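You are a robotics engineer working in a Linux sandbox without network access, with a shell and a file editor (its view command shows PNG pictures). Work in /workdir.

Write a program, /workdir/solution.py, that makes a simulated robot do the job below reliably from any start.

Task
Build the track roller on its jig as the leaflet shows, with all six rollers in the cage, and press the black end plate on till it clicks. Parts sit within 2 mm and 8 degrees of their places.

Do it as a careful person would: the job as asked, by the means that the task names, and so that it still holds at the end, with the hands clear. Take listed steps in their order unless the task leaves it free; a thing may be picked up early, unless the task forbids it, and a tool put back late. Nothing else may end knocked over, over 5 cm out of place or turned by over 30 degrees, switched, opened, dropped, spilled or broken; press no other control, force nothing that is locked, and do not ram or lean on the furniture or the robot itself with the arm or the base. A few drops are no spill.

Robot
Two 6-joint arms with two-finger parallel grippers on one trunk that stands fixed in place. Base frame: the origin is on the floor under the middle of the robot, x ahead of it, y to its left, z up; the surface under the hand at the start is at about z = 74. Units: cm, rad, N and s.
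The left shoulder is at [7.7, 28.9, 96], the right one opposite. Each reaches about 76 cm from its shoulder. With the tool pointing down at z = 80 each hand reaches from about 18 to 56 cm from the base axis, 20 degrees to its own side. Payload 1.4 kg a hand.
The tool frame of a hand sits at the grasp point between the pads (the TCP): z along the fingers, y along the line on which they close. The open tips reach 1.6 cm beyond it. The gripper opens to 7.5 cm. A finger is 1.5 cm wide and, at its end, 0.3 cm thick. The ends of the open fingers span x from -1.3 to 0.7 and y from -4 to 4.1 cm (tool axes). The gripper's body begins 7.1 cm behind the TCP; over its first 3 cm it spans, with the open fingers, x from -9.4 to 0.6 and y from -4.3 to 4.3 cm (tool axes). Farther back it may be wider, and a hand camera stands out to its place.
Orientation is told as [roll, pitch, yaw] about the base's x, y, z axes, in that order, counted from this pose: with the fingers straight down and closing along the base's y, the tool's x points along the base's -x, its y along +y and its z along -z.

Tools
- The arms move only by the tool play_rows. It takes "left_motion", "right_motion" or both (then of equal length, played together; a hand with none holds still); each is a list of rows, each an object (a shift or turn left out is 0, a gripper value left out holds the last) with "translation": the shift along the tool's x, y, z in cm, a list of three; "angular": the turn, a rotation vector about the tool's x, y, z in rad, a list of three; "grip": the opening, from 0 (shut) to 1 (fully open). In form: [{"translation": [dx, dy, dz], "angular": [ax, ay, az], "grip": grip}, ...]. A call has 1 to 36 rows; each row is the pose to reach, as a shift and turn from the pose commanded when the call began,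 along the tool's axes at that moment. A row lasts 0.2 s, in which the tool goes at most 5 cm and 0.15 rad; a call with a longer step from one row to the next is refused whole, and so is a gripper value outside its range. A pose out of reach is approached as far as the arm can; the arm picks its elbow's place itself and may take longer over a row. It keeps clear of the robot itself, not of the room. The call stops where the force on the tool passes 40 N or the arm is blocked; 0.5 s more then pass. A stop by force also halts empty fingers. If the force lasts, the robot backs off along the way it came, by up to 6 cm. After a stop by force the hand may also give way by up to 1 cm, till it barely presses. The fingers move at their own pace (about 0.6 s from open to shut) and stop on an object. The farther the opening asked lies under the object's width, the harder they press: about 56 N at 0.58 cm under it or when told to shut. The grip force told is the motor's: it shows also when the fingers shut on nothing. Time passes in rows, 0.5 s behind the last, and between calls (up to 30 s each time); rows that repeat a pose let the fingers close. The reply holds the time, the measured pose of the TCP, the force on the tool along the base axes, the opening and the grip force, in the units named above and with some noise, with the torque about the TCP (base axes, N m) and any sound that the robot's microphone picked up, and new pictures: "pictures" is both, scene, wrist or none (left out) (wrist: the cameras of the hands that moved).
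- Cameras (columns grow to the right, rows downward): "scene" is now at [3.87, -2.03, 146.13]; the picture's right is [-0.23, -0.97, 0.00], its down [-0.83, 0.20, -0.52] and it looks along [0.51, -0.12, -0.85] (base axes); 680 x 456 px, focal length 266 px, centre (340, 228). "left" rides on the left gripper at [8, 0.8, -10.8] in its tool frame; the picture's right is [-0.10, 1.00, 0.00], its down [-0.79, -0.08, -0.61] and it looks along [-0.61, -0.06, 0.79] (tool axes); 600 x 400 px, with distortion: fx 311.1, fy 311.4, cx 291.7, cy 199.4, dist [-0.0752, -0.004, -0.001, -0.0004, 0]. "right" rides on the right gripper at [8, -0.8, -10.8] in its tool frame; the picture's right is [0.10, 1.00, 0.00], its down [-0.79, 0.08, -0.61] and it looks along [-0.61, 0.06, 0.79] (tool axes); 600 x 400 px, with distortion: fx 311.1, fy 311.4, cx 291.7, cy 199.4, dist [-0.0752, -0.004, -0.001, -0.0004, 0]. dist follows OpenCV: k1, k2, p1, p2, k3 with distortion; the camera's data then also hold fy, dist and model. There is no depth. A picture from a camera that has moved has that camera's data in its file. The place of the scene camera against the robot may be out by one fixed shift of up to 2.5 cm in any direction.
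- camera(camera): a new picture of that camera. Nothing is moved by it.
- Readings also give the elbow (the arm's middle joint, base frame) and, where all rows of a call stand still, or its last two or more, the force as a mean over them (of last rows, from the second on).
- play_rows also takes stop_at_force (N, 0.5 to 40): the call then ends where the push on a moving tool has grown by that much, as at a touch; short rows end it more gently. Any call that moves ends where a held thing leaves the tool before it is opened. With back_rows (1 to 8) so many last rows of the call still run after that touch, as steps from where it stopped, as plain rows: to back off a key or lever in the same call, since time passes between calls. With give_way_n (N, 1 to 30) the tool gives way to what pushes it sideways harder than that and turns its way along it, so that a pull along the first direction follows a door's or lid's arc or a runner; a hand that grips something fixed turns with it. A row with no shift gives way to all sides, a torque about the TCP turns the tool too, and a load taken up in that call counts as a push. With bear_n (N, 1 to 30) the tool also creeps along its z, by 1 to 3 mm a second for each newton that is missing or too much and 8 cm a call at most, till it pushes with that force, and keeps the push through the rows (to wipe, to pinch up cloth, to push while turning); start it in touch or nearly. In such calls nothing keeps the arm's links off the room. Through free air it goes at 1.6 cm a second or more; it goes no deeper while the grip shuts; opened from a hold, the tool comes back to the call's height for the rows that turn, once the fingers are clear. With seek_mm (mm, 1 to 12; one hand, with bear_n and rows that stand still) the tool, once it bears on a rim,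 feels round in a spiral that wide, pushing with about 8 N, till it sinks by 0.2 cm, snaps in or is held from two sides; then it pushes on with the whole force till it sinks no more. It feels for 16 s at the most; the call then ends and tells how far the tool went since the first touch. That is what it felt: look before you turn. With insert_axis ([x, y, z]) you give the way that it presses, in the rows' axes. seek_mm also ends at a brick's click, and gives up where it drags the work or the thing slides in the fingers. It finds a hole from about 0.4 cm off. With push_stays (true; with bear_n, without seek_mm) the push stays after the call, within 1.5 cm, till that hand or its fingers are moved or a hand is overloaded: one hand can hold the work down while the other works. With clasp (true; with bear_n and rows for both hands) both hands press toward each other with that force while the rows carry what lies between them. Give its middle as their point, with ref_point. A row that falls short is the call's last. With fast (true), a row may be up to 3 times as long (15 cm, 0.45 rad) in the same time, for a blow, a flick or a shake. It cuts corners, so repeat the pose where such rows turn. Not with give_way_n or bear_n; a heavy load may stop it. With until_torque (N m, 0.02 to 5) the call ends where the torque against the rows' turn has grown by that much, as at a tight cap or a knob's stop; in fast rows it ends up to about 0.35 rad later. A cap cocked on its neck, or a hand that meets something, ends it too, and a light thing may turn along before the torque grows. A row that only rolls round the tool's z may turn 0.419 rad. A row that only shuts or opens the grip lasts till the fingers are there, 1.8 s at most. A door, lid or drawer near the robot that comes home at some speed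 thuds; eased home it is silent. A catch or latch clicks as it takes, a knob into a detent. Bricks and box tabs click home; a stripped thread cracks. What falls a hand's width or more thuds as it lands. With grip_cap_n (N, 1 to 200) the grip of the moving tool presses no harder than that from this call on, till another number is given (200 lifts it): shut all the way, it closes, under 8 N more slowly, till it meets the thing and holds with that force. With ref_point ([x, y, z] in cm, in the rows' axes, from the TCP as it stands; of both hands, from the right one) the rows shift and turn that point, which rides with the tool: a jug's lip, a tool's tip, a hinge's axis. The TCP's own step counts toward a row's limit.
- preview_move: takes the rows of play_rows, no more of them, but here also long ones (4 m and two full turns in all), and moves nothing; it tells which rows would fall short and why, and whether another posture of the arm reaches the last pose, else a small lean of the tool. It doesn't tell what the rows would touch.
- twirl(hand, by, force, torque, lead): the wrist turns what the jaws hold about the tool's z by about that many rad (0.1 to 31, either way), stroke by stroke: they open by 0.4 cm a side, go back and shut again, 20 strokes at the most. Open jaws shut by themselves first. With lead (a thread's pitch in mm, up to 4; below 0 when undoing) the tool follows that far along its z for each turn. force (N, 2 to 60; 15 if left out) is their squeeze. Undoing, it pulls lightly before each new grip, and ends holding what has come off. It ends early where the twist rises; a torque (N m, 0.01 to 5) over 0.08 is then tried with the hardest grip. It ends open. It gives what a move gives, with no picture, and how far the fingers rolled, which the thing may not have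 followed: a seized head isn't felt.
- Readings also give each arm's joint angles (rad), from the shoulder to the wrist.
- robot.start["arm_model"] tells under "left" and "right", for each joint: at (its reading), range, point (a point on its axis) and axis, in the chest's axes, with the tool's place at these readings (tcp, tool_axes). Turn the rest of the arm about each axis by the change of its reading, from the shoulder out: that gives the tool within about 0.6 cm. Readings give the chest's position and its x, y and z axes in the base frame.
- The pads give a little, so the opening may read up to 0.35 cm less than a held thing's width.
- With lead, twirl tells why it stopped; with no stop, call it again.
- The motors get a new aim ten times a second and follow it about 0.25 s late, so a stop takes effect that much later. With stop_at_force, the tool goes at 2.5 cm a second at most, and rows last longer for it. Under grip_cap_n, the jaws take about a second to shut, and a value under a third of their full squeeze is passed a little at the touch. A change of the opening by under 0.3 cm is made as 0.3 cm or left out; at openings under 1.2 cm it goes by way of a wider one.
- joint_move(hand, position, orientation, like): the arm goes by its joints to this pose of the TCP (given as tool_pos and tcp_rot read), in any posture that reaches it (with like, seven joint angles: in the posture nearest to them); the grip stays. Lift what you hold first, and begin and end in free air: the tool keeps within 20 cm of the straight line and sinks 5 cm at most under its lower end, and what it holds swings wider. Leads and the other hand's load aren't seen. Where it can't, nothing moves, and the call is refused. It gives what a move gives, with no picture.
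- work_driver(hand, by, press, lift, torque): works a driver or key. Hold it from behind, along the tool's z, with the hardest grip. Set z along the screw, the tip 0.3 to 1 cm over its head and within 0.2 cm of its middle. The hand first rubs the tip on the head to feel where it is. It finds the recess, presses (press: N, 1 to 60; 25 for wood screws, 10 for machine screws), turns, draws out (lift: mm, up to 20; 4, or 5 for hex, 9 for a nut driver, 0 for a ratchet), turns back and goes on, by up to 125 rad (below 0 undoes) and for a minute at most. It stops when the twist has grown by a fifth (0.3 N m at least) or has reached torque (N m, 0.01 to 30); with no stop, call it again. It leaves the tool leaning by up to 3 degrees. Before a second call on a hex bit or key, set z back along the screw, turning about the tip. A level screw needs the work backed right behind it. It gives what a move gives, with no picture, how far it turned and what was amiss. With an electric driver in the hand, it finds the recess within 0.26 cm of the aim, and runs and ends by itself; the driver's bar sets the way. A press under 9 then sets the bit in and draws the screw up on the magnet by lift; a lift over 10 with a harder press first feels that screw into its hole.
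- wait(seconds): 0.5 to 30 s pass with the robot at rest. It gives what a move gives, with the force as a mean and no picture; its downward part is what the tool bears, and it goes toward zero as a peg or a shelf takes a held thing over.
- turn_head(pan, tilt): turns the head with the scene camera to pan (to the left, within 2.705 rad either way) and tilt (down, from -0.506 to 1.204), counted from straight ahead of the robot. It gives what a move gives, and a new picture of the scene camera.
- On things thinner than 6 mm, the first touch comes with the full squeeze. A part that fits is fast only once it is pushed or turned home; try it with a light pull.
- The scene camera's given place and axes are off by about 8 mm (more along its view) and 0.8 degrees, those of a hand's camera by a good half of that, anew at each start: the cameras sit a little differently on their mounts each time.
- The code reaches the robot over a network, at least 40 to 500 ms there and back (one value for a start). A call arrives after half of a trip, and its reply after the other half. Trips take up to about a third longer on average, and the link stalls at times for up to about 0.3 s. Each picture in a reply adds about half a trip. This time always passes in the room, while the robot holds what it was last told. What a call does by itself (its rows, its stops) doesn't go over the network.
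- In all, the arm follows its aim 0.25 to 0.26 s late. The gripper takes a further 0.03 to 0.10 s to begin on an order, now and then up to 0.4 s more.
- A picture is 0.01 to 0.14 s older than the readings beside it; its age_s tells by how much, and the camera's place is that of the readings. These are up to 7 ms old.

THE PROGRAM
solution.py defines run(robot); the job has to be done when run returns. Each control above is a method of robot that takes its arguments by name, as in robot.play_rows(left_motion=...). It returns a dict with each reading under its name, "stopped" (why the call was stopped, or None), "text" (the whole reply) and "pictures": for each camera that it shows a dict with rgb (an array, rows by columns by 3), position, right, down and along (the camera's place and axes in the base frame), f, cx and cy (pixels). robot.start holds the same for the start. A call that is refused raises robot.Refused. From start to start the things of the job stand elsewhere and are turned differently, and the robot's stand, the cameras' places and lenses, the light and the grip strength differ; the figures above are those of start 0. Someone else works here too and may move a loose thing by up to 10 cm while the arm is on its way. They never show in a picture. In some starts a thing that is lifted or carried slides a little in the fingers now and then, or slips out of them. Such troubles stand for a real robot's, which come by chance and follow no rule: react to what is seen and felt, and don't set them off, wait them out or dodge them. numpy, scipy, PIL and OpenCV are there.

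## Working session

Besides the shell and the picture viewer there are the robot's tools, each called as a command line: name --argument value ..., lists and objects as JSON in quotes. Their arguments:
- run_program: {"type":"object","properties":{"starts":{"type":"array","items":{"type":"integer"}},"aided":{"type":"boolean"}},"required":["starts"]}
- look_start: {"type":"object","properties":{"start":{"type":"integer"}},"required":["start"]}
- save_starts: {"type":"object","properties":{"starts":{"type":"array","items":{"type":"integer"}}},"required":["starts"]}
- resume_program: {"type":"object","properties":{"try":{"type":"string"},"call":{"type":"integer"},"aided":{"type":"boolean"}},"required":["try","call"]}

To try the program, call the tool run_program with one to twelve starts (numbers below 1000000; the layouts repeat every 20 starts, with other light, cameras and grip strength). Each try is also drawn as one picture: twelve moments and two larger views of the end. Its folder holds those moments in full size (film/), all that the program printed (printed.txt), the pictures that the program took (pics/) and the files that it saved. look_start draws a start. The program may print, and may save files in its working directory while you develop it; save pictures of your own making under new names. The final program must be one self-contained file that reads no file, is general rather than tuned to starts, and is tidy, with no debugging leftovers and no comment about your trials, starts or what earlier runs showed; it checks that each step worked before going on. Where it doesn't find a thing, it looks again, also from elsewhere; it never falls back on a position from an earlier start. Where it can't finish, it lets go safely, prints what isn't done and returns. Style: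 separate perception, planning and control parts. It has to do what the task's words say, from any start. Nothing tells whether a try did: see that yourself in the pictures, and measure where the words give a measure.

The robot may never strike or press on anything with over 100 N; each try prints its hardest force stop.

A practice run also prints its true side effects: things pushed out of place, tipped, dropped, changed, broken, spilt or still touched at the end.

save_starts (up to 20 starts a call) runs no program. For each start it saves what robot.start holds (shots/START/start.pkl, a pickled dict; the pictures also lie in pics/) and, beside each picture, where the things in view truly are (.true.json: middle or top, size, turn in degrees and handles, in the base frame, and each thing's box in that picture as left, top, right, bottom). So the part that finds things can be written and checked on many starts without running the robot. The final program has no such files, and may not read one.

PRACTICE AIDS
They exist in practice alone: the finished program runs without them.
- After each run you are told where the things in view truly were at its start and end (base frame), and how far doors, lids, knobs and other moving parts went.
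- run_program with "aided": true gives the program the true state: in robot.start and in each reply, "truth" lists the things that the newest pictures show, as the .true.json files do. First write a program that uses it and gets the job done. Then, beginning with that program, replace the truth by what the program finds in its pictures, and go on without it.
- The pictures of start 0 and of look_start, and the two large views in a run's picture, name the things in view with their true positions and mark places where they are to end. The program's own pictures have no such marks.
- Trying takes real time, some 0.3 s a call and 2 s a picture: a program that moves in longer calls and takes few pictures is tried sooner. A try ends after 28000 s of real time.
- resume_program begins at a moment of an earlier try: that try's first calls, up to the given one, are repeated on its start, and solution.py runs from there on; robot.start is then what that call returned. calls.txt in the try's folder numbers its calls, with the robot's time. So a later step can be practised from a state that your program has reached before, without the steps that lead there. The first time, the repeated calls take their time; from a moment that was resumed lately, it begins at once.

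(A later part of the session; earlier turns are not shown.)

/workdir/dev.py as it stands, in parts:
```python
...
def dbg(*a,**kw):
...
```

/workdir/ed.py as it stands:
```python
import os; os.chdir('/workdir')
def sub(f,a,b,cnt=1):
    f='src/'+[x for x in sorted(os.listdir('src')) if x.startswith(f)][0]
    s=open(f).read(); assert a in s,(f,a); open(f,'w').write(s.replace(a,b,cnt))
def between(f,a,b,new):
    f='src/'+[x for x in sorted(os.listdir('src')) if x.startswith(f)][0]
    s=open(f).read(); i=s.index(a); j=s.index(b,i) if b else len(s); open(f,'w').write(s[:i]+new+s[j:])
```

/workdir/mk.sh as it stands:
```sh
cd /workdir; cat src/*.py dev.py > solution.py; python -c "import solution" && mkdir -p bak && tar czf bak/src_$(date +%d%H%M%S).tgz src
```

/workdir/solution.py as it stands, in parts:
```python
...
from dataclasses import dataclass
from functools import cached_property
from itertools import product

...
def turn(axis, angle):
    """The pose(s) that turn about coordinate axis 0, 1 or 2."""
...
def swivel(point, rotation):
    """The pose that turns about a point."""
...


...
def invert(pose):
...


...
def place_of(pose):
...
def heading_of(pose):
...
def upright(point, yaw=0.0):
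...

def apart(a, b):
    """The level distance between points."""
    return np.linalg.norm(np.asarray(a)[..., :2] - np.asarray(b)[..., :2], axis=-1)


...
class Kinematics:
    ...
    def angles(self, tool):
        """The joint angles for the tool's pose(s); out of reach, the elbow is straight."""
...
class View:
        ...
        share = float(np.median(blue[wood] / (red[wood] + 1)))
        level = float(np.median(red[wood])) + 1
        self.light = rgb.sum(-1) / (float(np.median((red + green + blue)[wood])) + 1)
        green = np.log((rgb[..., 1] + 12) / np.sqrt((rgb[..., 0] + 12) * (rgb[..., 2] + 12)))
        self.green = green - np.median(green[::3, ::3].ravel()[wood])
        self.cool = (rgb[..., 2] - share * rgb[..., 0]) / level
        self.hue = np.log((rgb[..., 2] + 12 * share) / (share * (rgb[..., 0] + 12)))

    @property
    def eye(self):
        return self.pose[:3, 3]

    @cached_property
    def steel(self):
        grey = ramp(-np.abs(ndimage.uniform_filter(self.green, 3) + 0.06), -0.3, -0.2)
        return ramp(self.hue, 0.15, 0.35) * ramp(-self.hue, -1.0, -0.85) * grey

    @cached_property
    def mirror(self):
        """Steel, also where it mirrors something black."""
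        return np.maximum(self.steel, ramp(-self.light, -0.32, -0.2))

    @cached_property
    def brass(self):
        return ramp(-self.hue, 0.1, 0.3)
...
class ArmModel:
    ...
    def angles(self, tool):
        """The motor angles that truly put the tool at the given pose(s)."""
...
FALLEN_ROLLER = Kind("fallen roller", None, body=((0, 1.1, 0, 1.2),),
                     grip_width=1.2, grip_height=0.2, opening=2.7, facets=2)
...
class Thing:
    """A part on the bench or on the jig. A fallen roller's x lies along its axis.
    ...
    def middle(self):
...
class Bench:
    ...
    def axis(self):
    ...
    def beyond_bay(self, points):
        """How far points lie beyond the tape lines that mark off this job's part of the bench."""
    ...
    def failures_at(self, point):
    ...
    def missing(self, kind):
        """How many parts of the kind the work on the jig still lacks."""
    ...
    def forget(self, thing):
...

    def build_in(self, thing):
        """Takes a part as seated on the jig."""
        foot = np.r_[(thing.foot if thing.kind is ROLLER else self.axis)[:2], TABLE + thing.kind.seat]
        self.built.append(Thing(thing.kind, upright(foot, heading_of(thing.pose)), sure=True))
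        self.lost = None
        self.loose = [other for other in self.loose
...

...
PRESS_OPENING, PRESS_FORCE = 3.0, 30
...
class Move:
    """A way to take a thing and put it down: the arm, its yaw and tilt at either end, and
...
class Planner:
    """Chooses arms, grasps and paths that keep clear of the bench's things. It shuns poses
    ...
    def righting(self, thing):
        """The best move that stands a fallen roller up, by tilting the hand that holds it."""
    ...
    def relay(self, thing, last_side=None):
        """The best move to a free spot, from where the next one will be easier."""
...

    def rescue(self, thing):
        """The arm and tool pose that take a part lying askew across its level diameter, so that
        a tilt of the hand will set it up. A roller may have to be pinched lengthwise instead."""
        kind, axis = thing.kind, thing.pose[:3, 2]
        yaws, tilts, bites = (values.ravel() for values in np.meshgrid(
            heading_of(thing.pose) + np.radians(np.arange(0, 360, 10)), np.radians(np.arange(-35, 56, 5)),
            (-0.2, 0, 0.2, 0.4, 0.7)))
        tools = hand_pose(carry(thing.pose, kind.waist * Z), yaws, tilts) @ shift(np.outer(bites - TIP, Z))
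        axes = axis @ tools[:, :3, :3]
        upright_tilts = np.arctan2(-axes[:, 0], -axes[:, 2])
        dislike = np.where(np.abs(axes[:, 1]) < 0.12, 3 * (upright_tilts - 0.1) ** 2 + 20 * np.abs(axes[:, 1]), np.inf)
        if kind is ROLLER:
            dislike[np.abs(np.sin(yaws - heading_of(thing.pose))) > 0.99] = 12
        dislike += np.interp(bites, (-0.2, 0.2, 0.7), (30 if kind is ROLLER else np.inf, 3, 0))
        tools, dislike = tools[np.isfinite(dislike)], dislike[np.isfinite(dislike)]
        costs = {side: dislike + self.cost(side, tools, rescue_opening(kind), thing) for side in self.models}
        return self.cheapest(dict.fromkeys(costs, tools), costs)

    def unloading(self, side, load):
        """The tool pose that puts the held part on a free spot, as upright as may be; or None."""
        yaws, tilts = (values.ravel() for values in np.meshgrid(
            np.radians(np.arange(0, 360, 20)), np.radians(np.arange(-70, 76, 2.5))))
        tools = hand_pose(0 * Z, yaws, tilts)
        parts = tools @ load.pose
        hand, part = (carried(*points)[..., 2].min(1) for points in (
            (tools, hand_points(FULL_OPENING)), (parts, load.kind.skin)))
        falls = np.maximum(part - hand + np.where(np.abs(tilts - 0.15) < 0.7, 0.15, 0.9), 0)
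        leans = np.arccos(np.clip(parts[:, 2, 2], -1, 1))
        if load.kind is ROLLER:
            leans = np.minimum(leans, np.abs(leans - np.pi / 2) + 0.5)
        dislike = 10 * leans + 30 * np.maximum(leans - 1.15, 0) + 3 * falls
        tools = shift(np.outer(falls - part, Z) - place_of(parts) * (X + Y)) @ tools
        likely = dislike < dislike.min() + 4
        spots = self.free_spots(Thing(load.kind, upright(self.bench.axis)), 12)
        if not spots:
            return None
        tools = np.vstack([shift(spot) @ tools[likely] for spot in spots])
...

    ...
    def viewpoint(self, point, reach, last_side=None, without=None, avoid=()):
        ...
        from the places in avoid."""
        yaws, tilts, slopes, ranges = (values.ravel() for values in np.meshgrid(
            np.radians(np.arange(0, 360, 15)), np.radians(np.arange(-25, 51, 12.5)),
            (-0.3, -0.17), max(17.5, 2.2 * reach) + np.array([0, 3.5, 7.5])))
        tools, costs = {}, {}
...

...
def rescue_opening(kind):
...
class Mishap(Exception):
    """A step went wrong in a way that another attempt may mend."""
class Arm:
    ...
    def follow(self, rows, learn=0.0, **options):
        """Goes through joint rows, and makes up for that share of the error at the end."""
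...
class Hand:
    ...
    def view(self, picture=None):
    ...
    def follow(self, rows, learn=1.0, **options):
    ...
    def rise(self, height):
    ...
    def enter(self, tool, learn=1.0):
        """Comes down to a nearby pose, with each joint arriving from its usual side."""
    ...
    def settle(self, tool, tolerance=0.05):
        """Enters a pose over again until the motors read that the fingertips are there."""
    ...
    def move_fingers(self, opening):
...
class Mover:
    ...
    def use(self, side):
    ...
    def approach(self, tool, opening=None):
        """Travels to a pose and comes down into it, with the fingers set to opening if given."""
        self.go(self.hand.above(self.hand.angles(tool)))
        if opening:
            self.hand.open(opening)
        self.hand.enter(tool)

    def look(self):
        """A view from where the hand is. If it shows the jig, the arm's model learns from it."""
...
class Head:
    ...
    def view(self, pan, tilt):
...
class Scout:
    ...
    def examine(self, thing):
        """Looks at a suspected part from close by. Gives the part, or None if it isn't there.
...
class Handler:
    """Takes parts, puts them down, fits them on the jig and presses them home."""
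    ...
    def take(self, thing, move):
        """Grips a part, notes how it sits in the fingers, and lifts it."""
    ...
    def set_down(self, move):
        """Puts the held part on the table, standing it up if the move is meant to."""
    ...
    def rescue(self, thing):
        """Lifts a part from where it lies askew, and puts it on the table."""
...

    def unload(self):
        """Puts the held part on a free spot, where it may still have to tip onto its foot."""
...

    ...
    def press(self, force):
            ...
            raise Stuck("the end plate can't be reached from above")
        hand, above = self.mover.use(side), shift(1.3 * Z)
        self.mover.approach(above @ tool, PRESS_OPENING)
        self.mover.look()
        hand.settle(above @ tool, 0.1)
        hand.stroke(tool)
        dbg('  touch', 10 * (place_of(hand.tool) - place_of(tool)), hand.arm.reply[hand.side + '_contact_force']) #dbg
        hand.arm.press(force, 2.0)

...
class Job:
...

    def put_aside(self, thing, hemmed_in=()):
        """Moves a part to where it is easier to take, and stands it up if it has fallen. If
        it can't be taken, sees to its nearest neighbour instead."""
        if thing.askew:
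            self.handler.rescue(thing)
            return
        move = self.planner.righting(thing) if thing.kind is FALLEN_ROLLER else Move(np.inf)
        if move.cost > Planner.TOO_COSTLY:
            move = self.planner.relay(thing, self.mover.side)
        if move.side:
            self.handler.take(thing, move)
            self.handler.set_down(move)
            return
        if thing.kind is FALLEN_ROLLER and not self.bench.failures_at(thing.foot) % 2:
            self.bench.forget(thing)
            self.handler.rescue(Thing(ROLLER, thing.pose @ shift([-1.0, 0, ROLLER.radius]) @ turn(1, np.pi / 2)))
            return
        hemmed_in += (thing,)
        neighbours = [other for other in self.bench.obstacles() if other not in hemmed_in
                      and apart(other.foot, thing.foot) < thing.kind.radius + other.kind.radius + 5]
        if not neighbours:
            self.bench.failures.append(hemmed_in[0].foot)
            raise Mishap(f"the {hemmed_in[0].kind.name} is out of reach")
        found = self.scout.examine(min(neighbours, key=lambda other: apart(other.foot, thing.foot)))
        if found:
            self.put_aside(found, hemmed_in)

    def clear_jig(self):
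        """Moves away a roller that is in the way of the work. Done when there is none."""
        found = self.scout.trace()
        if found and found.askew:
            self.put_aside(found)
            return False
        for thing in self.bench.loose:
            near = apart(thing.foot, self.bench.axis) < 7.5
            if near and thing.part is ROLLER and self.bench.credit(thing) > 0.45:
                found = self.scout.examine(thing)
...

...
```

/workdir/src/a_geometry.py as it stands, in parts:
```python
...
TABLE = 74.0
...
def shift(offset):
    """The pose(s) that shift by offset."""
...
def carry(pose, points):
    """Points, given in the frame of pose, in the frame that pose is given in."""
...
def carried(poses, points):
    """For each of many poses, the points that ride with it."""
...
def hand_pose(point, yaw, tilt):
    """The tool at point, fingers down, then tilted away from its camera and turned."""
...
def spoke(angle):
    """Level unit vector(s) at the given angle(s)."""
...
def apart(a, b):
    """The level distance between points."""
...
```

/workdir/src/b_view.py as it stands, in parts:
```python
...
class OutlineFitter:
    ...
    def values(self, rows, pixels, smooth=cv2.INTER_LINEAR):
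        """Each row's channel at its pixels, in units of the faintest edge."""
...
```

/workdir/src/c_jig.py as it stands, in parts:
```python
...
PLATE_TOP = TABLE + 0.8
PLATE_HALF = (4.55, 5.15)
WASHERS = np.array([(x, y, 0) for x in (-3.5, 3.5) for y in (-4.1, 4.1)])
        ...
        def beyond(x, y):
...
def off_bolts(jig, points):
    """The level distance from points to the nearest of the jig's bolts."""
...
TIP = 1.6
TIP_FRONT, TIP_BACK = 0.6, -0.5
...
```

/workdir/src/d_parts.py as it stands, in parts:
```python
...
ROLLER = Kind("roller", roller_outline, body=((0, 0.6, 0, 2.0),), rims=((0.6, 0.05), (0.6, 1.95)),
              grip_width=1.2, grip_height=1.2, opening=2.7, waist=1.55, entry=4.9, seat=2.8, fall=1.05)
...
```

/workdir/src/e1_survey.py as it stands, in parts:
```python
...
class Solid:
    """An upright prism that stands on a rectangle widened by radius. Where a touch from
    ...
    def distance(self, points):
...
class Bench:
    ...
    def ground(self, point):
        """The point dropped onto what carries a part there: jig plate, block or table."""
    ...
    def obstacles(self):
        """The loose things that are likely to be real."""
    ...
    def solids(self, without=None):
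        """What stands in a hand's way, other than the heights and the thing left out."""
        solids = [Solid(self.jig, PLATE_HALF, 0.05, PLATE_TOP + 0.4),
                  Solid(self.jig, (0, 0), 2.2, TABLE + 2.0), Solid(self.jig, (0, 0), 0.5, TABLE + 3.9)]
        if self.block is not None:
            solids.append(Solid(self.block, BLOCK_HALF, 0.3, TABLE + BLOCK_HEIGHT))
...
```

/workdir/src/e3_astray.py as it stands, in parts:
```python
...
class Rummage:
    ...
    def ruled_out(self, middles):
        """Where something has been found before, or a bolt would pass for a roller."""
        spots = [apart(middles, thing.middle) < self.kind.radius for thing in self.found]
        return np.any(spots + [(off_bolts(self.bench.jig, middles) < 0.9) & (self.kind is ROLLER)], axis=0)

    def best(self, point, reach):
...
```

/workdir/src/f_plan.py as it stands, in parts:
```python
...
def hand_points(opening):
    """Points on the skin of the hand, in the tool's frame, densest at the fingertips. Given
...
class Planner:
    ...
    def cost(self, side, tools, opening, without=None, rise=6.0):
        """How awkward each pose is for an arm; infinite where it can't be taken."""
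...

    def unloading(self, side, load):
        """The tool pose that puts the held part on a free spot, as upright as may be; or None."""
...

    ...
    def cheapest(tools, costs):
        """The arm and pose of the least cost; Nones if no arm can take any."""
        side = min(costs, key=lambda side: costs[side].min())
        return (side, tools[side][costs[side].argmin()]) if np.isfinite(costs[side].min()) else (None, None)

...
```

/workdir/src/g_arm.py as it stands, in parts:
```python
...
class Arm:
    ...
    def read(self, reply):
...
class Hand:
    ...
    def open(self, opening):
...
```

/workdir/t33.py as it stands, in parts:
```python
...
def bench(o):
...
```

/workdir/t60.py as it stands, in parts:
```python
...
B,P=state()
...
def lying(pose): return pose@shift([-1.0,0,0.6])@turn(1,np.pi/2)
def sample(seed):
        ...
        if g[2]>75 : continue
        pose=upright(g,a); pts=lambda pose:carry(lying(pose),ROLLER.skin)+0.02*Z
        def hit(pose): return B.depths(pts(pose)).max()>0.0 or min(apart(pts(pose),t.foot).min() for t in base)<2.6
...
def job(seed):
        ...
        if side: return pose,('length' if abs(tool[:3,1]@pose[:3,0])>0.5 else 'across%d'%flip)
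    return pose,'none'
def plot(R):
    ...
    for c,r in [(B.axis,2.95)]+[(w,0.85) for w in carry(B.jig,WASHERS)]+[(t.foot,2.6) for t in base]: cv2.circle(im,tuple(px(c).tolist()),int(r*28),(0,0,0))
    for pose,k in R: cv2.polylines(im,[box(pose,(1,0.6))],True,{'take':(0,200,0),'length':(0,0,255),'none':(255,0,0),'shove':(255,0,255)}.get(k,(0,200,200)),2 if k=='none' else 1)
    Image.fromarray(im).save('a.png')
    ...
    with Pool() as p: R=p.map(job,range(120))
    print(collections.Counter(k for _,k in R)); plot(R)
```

View /workdir/a.png

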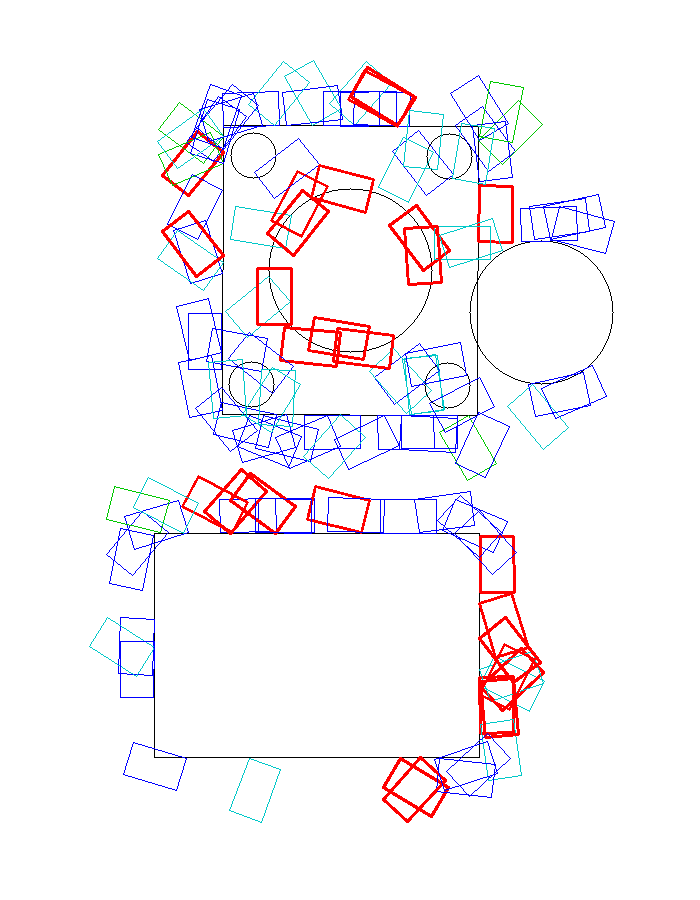

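```bash
cd /workdir; python - <<'EOF'
from ed import *
sub('f','''    def unloading(''','''    def shoving(self, thing):
        """The arm and the tool's first and last pose for pushing a roller out of a tight spot
        with the shut fingertips; Nones if there is no way."""
        ways, lengths, sides, turns, tilts = (values.ravel() for values in np.meshgrid(
            np.radians(np.arange(0, 360, 15)), (2.5, 6.0), (0, -0.45, 0.45, -0.85, 0.85),
            np.arange(4) * np.pi / 2, np.radians([-12, 8, 29])))
        ahead, foot = spoke(ways), self.bench.ground(thing.middle)
        track = foot + ROLLER.radius * Z + np.linspace(0, 1, 9)[:, None, None] * lengths[:, None] * ahead
        room = np.min([solid.distance(track) for solid in self.bench.solids(thing)], axis=0)
        free = (room.min(0) > min(room[0, 0], 1.0) - 0.1) & (room[-1] > room[0] + 0.4)
        dislike = 3 * np.maximum(3 - room[-1], 0) + 0.3 * lengths + 3 * np.abs(sides) + 4 * (tilts - 0.1) ** 2
        tools = hand_pose(foot + sides[:, None] * np.cross(Z, ahead), ways + turns, tilts) @ shift(-TIP * Z)
        lowest = carried(tools, hand_points(0))[..., 2].min(1)
        tools = shift(np.outer(foot[2] + 0.35 - lowest, Z)) @ tools
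        shares = np.linspace(-2.1, lengths - 1.2, 5)[..., None]
        strokes = (shift(shares * ahead) @ tools)[:, free]
        if not free.any():
            return None, None
        costs = {side: dislike[free] + np.max([self.cost(side, poses, 0, thing) for poses in strokes], axis=0)
                 for side in self.models}
        return self.cheapest(dict.fromkeys(costs, strokes[[0, -1]].swapaxes(0, 1)), costs)

    def unloading(''')
sub('e3','''        """Where something has been found before, or a bolt would pass for a roller."""
        spots = [apart(middles, thing.middle) < self.kind.radius for thing in self.found]
        return np.any(spots + [(off_bolts(self.bench.jig, middles) < 0.9) & (self.kind is ROLLER)], axis=0)
''','''        """Where something has been found before, or a bolt or a larger part would pass for a roller."""
        spots = [apart(middles, thing.middle) < self.kind.radius for thing in self.found]
        if self.kind is ROLLER:
            spots += [off_bolts(self.bench.jig, middles) < 0.9] + [
                apart(middles, thing.foot) < thing.kind.radius
                for thing in self.bench.obstacles() if thing.part is not ROLLER]
        return np.any(spots + [np.zeros(len(middles), bool)], axis=0)
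''')
s=open('t60.py').read()
s=s.replace("""    return pose,'none'""","""    B.loose=base+[t]; t0=time.time(); side,st=P.shoving(t)
    return (pose,'shove',st) if side else (pose,'none')""")
s=s.replace("for pose,k in R: cv2","for pose,k,*st in R:\n      if st: cv2.arrowedLine(im,*[tuple(px(carry(q,TIP*Z)).tolist()) for q in st[0]],(0,0,0),1,tipLength=0.05)\n      if k in ('shove','none'): cv2").replace("for _,k in R","for _,k,*_ in R")
open('t60.py','w').write(s)
EOF
time python t60.py
```

```text
Counter({'length': 61, 'shove': 17, 'across0': 17, 'none': 10, 'across3': 9, 'take': 6})
real	1m9.675s
user	2m6.298s
sys	0m3.945s
```

View /workdir/a.png

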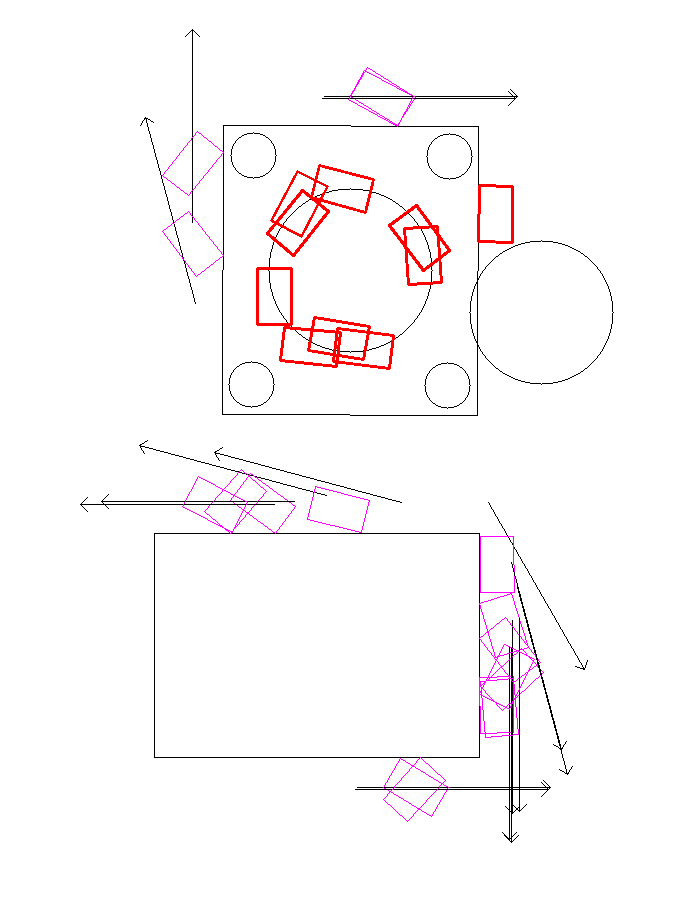

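```bash
cd /workdir; python - <<'EOF'
from ed import *
sub('e1','''        solids = [Solid(self.jig, PLATE_HALF, 0.05, PLATE_TOP + 0.4),
                  Solid(self.jig, (0, 0), 2.2, TABLE + 2.0), Solid(self.jig, (0, 0), 0.5, TABLE + 3.9)]
''','''        solids = [Solid(self.jig, PLATE_HALF, 0.15, PLATE_TOP),
                  Solid(self.jig, (0, 0), 2.2, TABLE + 2.0), Solid(self.jig, (0, 0), 0.5, TABLE + 3.9)]
        solids += [Solid(bolt, (0, 0), 0.8, TABLE + 1.5) for bolt in self.jig @ shift(WASHERS)]
''')
sub('f','(0, -0.45, 0.45, -0.85, 0.85)','(0, -0.5, 0.5, -0.95, 0.95)')
s=open('t60.py').read()
s=s.replace("pts=lambda pose:carry(lying(pose),ROLLER.skin)+0.02*Z","pts=lambda pose:carry(lying(pose),np.vstack([0.6*spoke(np.arange(12)*np.pi/6)+z*Z for z in np.linspace(0,2,7)]))+0.02*Z")
open('t60.py','w').write(s)
EOF
time python t60.py
```

```text
Counter({'length': 55, 'shove': 22, 'take': 12, 'none': 12, 'across3': 11, 'across0': 8})
real	1m37.499s
user	3m3.978s
sys	0m4.744s
```

View /workdir/a.png

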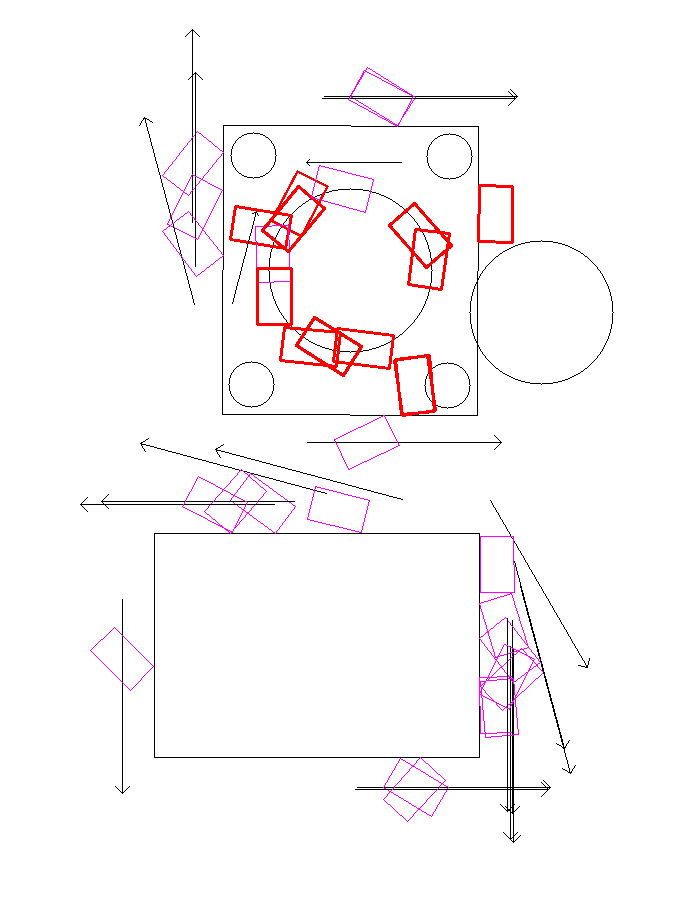

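```bash
cd /workdir; python - <<'EOF'
from ed import *
between('f','    def shoving(','    def unloading(','''    def shoving(self, thing):
        """The arm, and the tool's first and last pose, for pushing a roller out of a tight
        spot with the shut fingertips; Nones if there is no way."""
        ways, lengths, sides, turns, tilts = (values.ravel() for values in np.meshgrid(
            np.radians(np.arange(0, 360, 12)), (1.3, 3.0, 6.0), (0, -0.5, 0.5, -0.9, 0.9),
            np.arange(4) * np.pi / 2, np.radians([-20, 0, 29])))
        ahead, foot = spoke(ways), self.bench.ground(thing.middle)
        track = foot + 0.3 * Z + np.linspace(0, 1, 9)[:, None, None] * lengths[:, None] * ahead
        room = np.min([solid.beyond(track) for solid in self.bench.solids(thing) if solid.top > foot[2]], axis=0)
        free = room.min(0) > min(room[0, 0], 1.0) - 0.1
        dislike = 3 * np.maximum(3 - room[-1], 0) + 0.3 * lengths + 3 * np.abs(sides) + 4 * (tilts - 0.1) ** 2
        tools = hand_pose(foot + sides[:, None] * np.cross(Z, ahead), ways + turns, tilts) @ shift(-TIP * Z)
        tools = shift(np.outer(0.35 + TIP_FRONT * np.abs(np.sin(tilts)), Z)) @ tools
        strokes = (shift(np.linspace(-1.9, lengths - 1.2, 5)[..., None] * ahead) @ tools)[:, free]
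        costs = {side: dislike[free] + np.max([self.cost(side, poses, 0, thing) for poses in strokes], axis=0)
                 for side in self.models}
        return self.cheapest(dict.fromkeys(costs, strokes[[0, -1]].swapaxes(0, 1)), costs)

''')
sub('f','''        side = min(costs, key=lambda side: costs[side].min())
        return (side, tools[side][costs[side].argmin()]) if np.isfinite(costs[side].min()) else (None, None)''','''        least, side = min((costs[side].min(initial=np.inf), side) for side in costs)
        return (side, tools[side][costs[side].argmin()]) if np.isfinite(least) else (None, None)''')
EOF
time python t60.py
```

```text
Counter({'length': 55, 'shove': 29, 'take': 12, 'across3': 11, 'across0': 8, 'none': 5})
real	2m13.803s
user	4m11.617s
sys	0m9.768s
```

View /workdir/a.png

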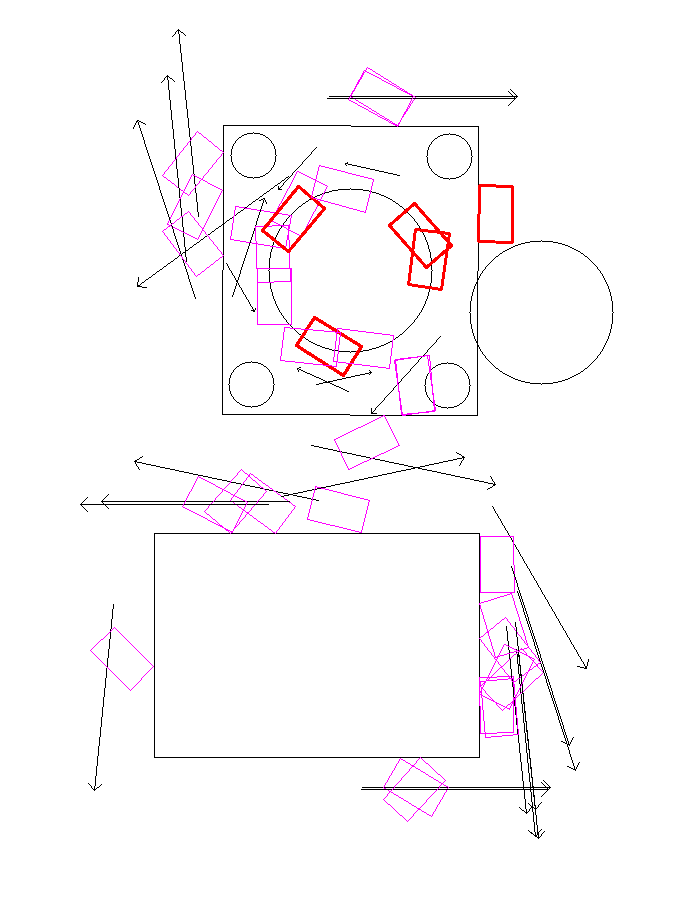

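```bash
cd /workdir; python - <<'EOF'
from ed import *
sub('d','''    @property
    def claim(self):''','''    @property
    def as_part(self):
        """The thing as a part of that kind, with z along its axis."""
        if self.kind is not FALLEN_ROLLER:
            return self
        return Thing(ROLLER, self.pose @ shift([-ROLLER.height / 2, 0, ROLLER.radius]) @ turn(1, np.pi / 2))

    @property
    def claim(self):''')
between('f','    def rescue(','    def shoving(','''    def rescue(self, thing):
        """The arm and tool pose that take a part across its level diameter, however it lies, so
        that a tilt of the hand will set it up. A roller may have to be pinched lengthwise
        instead, or with the edges of the fingers."""
        kind, pose = thing.part, thing.as_part.pose
        small = kind is ROLLER
        turns, tilts, bites, slides = grid_of(
            np.radians(np.arange(0, 360, 10)), np.radians(np.arange(-35, 56, 5)),
            (-0.2, 0, 0.2, 0.4, 0.7), (0, -0.35, 0.35) if small else 0)
        yaws = heading_of(pose) + turns
        axes = pose[:3, 2] @ hand_pose(0 * Z, yaws, tilts)[:, :3, :3]
        skew = np.abs(axes[:, 1])
        lengthwise = (np.abs(np.sin(turns)) > 0.99) & (skew > 0.5) & small
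        upright_tilts = np.arctan2(-axes[:, 0], -axes[:, 2])
        dislike = np.select([skew < 0.12, lengthwise], [3 * (upright_tilts - 0.1) ** 2 + 20 * skew, 12], np.inf)
        dislike += np.interp(bites, (-0.2, 0.2, 0.7), (30 if small else np.inf, 3, 0)) + 8 * np.abs(slides)
        grips = carry(pose, np.outer(np.where(lengthwise, kind.height / 2, kind.waist), Z))
        tools = hand_pose(grips, yaws, tilts) @ shift(np.outer(bites - TIP, Z) + np.outer(slides, X))
        tools, dislike = tools[np.isfinite(dislike)], dislike[np.isfinite(dislike)]
        costs = {side: dislike + self.cost(side, tools, rescue_opening(kind), thing) for side in self.models}
        return self.cheapest(dict.fromkeys(costs, tools), costs)

''')
sub('f','''        ways, lengths, sides, turns, tilts = (values.ravel() for values in np.meshgrid(
            np.radians(np.arange(0, 360, 12)), (1.3, 3.0, 6.0), (0, -0.5, 0.5, -0.9, 0.9),
            np.arange(4) * np.pi / 2, np.radians([-20, 0, 29])))
        ahead, foot = spoke(ways), self.bench.ground(thing.middle)
''','''        ways, lengths, sides, turns, tilts = grid_of(
            np.radians(np.arange(0, 360, 12)), (1.3, 3.0, 6.0), (0, -0.5, 0.5, -0.9, 0.9),
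            np.arange(4) * np.pi / 2, np.radians([-20, 0, 29]))
        ahead, foot = spoke(ways), self.bench.ground(thing.middle)
        if thing.part is not ROLLER or thing.middle[2] > foot[2] + 1.5:
            return None, None
''')
sub('f','''        yaws, tilts = (values.ravel() for values in np.meshgrid(
            np.radians(np.arange(0, 360, 20)), np.radians(np.arange(-70, 76, 2.5))))''','''        yaws, tilts = grid_of(np.radians(np.arange(0, 360, 20)), np.radians(np.arange(-70, 76, 2.5)))''')
sub('f','''        yaws, tilts, slopes, ranges = (values.ravel() for values in np.meshgrid(
            np.radians(np.arange(0, 360, 15)), np.radians(np.arange(-25, 51, 12.5)),
            (-0.3, -0.17), max(17.5, 2.2 * reach) + np.array([0, 3.5, 7.5])))''','''        yaws, tilts, slopes, ranges = grid_of(
            np.radians(np.arange(0, 360, 15)), np.radians(np.arange(-25, 51, 12.5)),
            (-0.3, -0.17), max(17.5, 2.2 * reach) + np.array([0, 3.5, 7.5]))''')
sub('a','''def apart(''','''def grid_of(*choices):
    """All combinations of the choices, as one flat array for each."""
    return [values.ravel() for values in np.meshgrid(*choices)]


def apart(''')
sub('h','''        if opening:
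            self.hand.open(opening)
        self.hand.enter(tool)
''','''        if opening is not None:
            self.hand.open(opening)
        self.hand.enter(tool)

    def poise(self, side, tool, height, opening):
        """Brings a hand down into a pose, after checking on its place from a height above it."""
        hand, above = self.use(side), shift(height * Z) @ tool
        self.approach(above, opening)
        self.look()
        hand.settle(above, 0.08)
        hand.stroke(tool)
        return hand
''')
between('h','    def rescue(','    def unload(','''    def rescue(self, thing):
        """Lifts a part from where it lies awkwardly, and puts it on the table. Tells whether
        there is a way to."""
        kind, (side, grasp) = thing.part, self.mover.planner.rescue(thing)
        if side is None:
            return False
        hand = self.mover.poise(side, grasp, kind.radius + 1.0, rescue_opening(kind))
        self.bench.lose(thing)
        hand.view() #dbg
        hand.move_fingers(0)
        dbg('RESCUE', thing.kind.name, side, 'shut', hand.arm.width, 10 * (place_of(hand.tool) - place_of(grasp))) #dbg
        hand.view() #dbg
        if hand.arm.width < 2 * kind.radius - 0.6:
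            hand.open(rescue_opening(kind))
            raise Mishap(f"the fingers missed the {thing.kind.name}")
        hand.load = Thing(kind, invert(hand.tool) @ thing.as_part.pose)
        hand.rise(kind.radius + 2.5)
        self.unload()
        return True

    def shove(self, thing):
        """Pushes a roller out of a tight spot. Tells whether there is a way to."""
        side, stroke = self.mover.planner.shoving(thing)
        if side is None:
            return False
        hand, way = self.mover.poise(side, stroke[0], 2.0, 0), place_of(stroke[1] - stroke[0])
        self.bench.lose(thing, 0.7 * way)
        dbg('SHOVE', thing.kind.name, side, thing.middle - self.bench.axis, way) #dbg
        hand.view() #dbg
        hand.follow(list(hand.angles(shift(np.linspace(0 * Z, way, 25)) @ stroke[0])), 0.0)
        hand.view() #dbg
        hand.rise(3.0)
        return True

''')
sub('h','''        hand, above = self.mover.use(side), shift(1.3 * Z)
        self.mover.approach(above @ tool, PRESS_OPENING)
        self.mover.look()
        hand.settle(above @ tool, 0.1)
        hand.stroke(tool)
''','''        hand = self.mover.poise(side, tool, 1.3, PRESS_OPENING)
''')
sub('e1','''    def build_in(''','''    def lose(self, thing, offset=0 * Z):
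        """Takes a thing as no longer where it was: it is to be looked for about offset away."""
        self.forget(thing)
        self.lost = Thing(thing.kind, shift(offset) @ thing.pose)

    def build_in(''')
between('h','    def put_aside(','    def clear_jig(','''    def put_aside(self, thing, hemmed_in=()):
        """Moves a part to where it is easier to take, and stands it up if it has fallen. If
        no usual grip will do, other remedies take turns."""
        bench, handler = self.bench, self.handler
        failures, move = bench.failures_at(thing.foot), Move(np.inf)
        if thing.askew:
            bench.lost = thing
        elif failures < 4:
            if thing.kind is FALLEN_ROLLER:
                move = self.planner.righting(thing)
            if move.cost > Planner.TOO_COSTLY:
                move = self.planner.relay(thing, self.mover.side)
        if move.side:
            handler.take(thing, move)
            handler.set_down(move)
            return
        bench.failures.append(thing.foot)
        remedies = [partial(self.make_room, hemmed_in=hemmed_in), handler.rescue, handler.shove]
        first = failures // 2 + thing.as_part.askew
        if not any(remedies[(first + k) % 3](thing) for k in range(3)):
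            raise Mishap(f"the {thing.kind.name} is out of reach")

    def make_room(self, thing, hemmed_in):
        """Puts aside the nearest neighbour of a part, but none of those that are hemmed in
        themselves. Tells whether there is one."""
        hemmed_in += (thing,)
        gaps = {other: apart(other.foot, thing.foot) - thing.kind.radius - other.kind.radius
                for other in self.bench.obstacles() if other not in hemmed_in}
        if min(gaps.values(), default=np.inf) > 5:
            return False
        found = self.scout.examine(min(gaps, key=gaps.get))
        if found:
            self.put_aside(found, hemmed_in)
        return True

''')
sub('a','from functools import cached_property\n','from functools import cached_property, partial\n')
EOF
cat > dev_roll.py <<'EOF'

real_insert=Handler.insert
DROPS={}
def insert(self,move):
    hand,kind,bench=self.hand,self.hand.load.kind,self.bench
    if not DROPS:
        DROPS['rng']=np.random.default_rng(int(abs(sum(LOG.start['left_tool_pos'])*1000+sum(LOG.start['right_tool_pos'])*77700)))
        DROPS['todo']=[0,1,2,3,4,5]
    rng=DROPS['rng']; key=6-bench.missing(ROLLER)
    if kind is not ROLLER or key not in DROPS['todo']: return real_insert(self,move)
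    DROPS['todo'].remove(key)
    for _ in range(200):
        if rng.random()<0.5: spot=carry(bench.jig,np.r_[rng.uniform((-7,-7),(7,7)),0])
        else: spot=carry(bench.block,np.r_[rng.uniform((-6.5,-8),(4.5,8)),0])
        if apart(spot,bench.axis)<3.4 or bench.beyond_bay(spot)>-5: continue
        spot=bench.ground(spot)+rng.uniform(2.0,5.5)*Z
        tool=upright(spot,move.put[0])@invert(hand.load.pose)
        if np.isfinite(self.mover.planner.cost(hand.side,tool[None],2.7)[0]): break
    self.mover.approach(tool@swivel(TIP*Z,turn(1,rng.uniform(-0.25,0.25))))
    load=hand.load; dbg('DROPPED',kind.name,spot-bench.axis); hand.open(kind.opening); hand.rise(2.0); hand.move_fingers(0); hand.load=load
    raise Mishap('test drop')
Handler.insert=insert
EOF
sh mk.sh; cat src/*.py dev.py dev_roll.py > solution.py; python -c "import solution"
```

```text
(no output)
```

```bash
cd /workdir; ls; wc -l src/*.py; cat dev_roll.py; cat mk.sh final.sh
```

```text
H.pkl
S.pkl
S17.pkl
a.png
al.pkl
b.png
bak
base.py
c.png
cal.pkl
dev.py
dev_data.py
dev_drop.py
dev_roll.py
e1.py
e2.py
e3.py
e4.py
e5.py
ed.py
ev.py
final.sh
insp.pkl
iv.pkl
lay.py
ld.pkl
lib.py
mk.sh
mont.py
old
pics
replay.py
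rl.pkl
runs
shots
show.py
solution.py
src
st305.pkl
start0
t1.py
t10.py
t11.py
t12.py
t13.py
t14.py
t15.py
t16.py
t17.py
t18.py
t19.py
t2.py
t20.py
t21.py
t22.py
t23.py
t24.py
t25.py
t26.py
t27.py
t28.py
t29.py
t3.py
t30.py
t31.py
t32.py
t33.py
t34.py
t35.py
t36.py
t37.py
t38.py
t39.py
t4.py
t40.py
t41.py
t42.py
t43.py
t44.py
t45.py
t46.py
t47.py
t48.py
t49.py
t5.py
t50.py
t51.py
t52.py
t53.py
t54.py
t55.py
t56.py
t57.py
t58.py
t59.py
t6.py
t60.py
t7.py
t8.py
t9.py
vis.py
x1.py
x2.py
x3.py
   203 src/a_geometry.py
   292 src/b_view.py
   201 src/c_jig.py
   183 src/d_parts.py
   329 src/e1_survey.py
   163 src/e2_close.py
   147 src/e3_astray.py
   361 src/f_plan.py
   202 src/g_arm.py
   673 src/h_job.py
  2754 total

real_insert=Handler.insert
DROPS={}
def insert(self,move):
    hand,kind,bench=self.hand,self.hand.load.kind,self.bench
    if not DROPS:
        DROPS['rng']=np.random.default_rng(int(abs(sum(LOG.start['left_tool_pos'])*1000+sum(LOG.start['right_tool_pos'])*77700)))
        DROPS['todo']=[0,1,2,3,4,5]
    rng=DROPS['rng']; key=6-bench.missing(ROLLER)
    if kind is not ROLLER or key not in DROPS['todo']: return real_insert(self,move)
    DROPS['todo'].remove(key)
    for _ in range(200):
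        if rng.random()<0.5: spot=carry(bench.jig,np.r_[rng.uniform((-7,-7),(7,7)),0])
        else: spot=carry(bench.block,np.r_[rng.uniform((-6.5,-8),(4.5,8)),0])
        if apart(spot,bench.axis)<3.4 or bench.beyond_bay(spot)>-5: continue
        spot=bench.ground(spot)+rng.uniform(2.0,5.5)*Z
        tool=upright(spot,move.put[0])@invert(hand.load.pose)
        if np.isfinite(self.mover.planner.cost(hand.side,tool[None],2.7)[0]): break
    self.mover.approach(tool@swivel(TIP*Z,turn(1,rng.uniform(-0.25,0.25))))
    load=hand.load; dbg('DROPPED',kind.name,spot-bench.axis); hand.open(kind.opening); hand.rise(2.0); hand.move_fingers(0); hand.load=load
    raise Mishap('test drop')
Handler.insert=insert
cd /workdir; cat src/*.py dev.py > solution.py; python -c "import solution" && mkdir -p bak && tar czf bak/src_$(date +%d%H%M%S).tgz src
cd /workdir; cat src/*.py | grep -v '#dbg$' > solution.py; python -c "import solution" && ! grep -n dbg solution.py && wc -l solution.py
```

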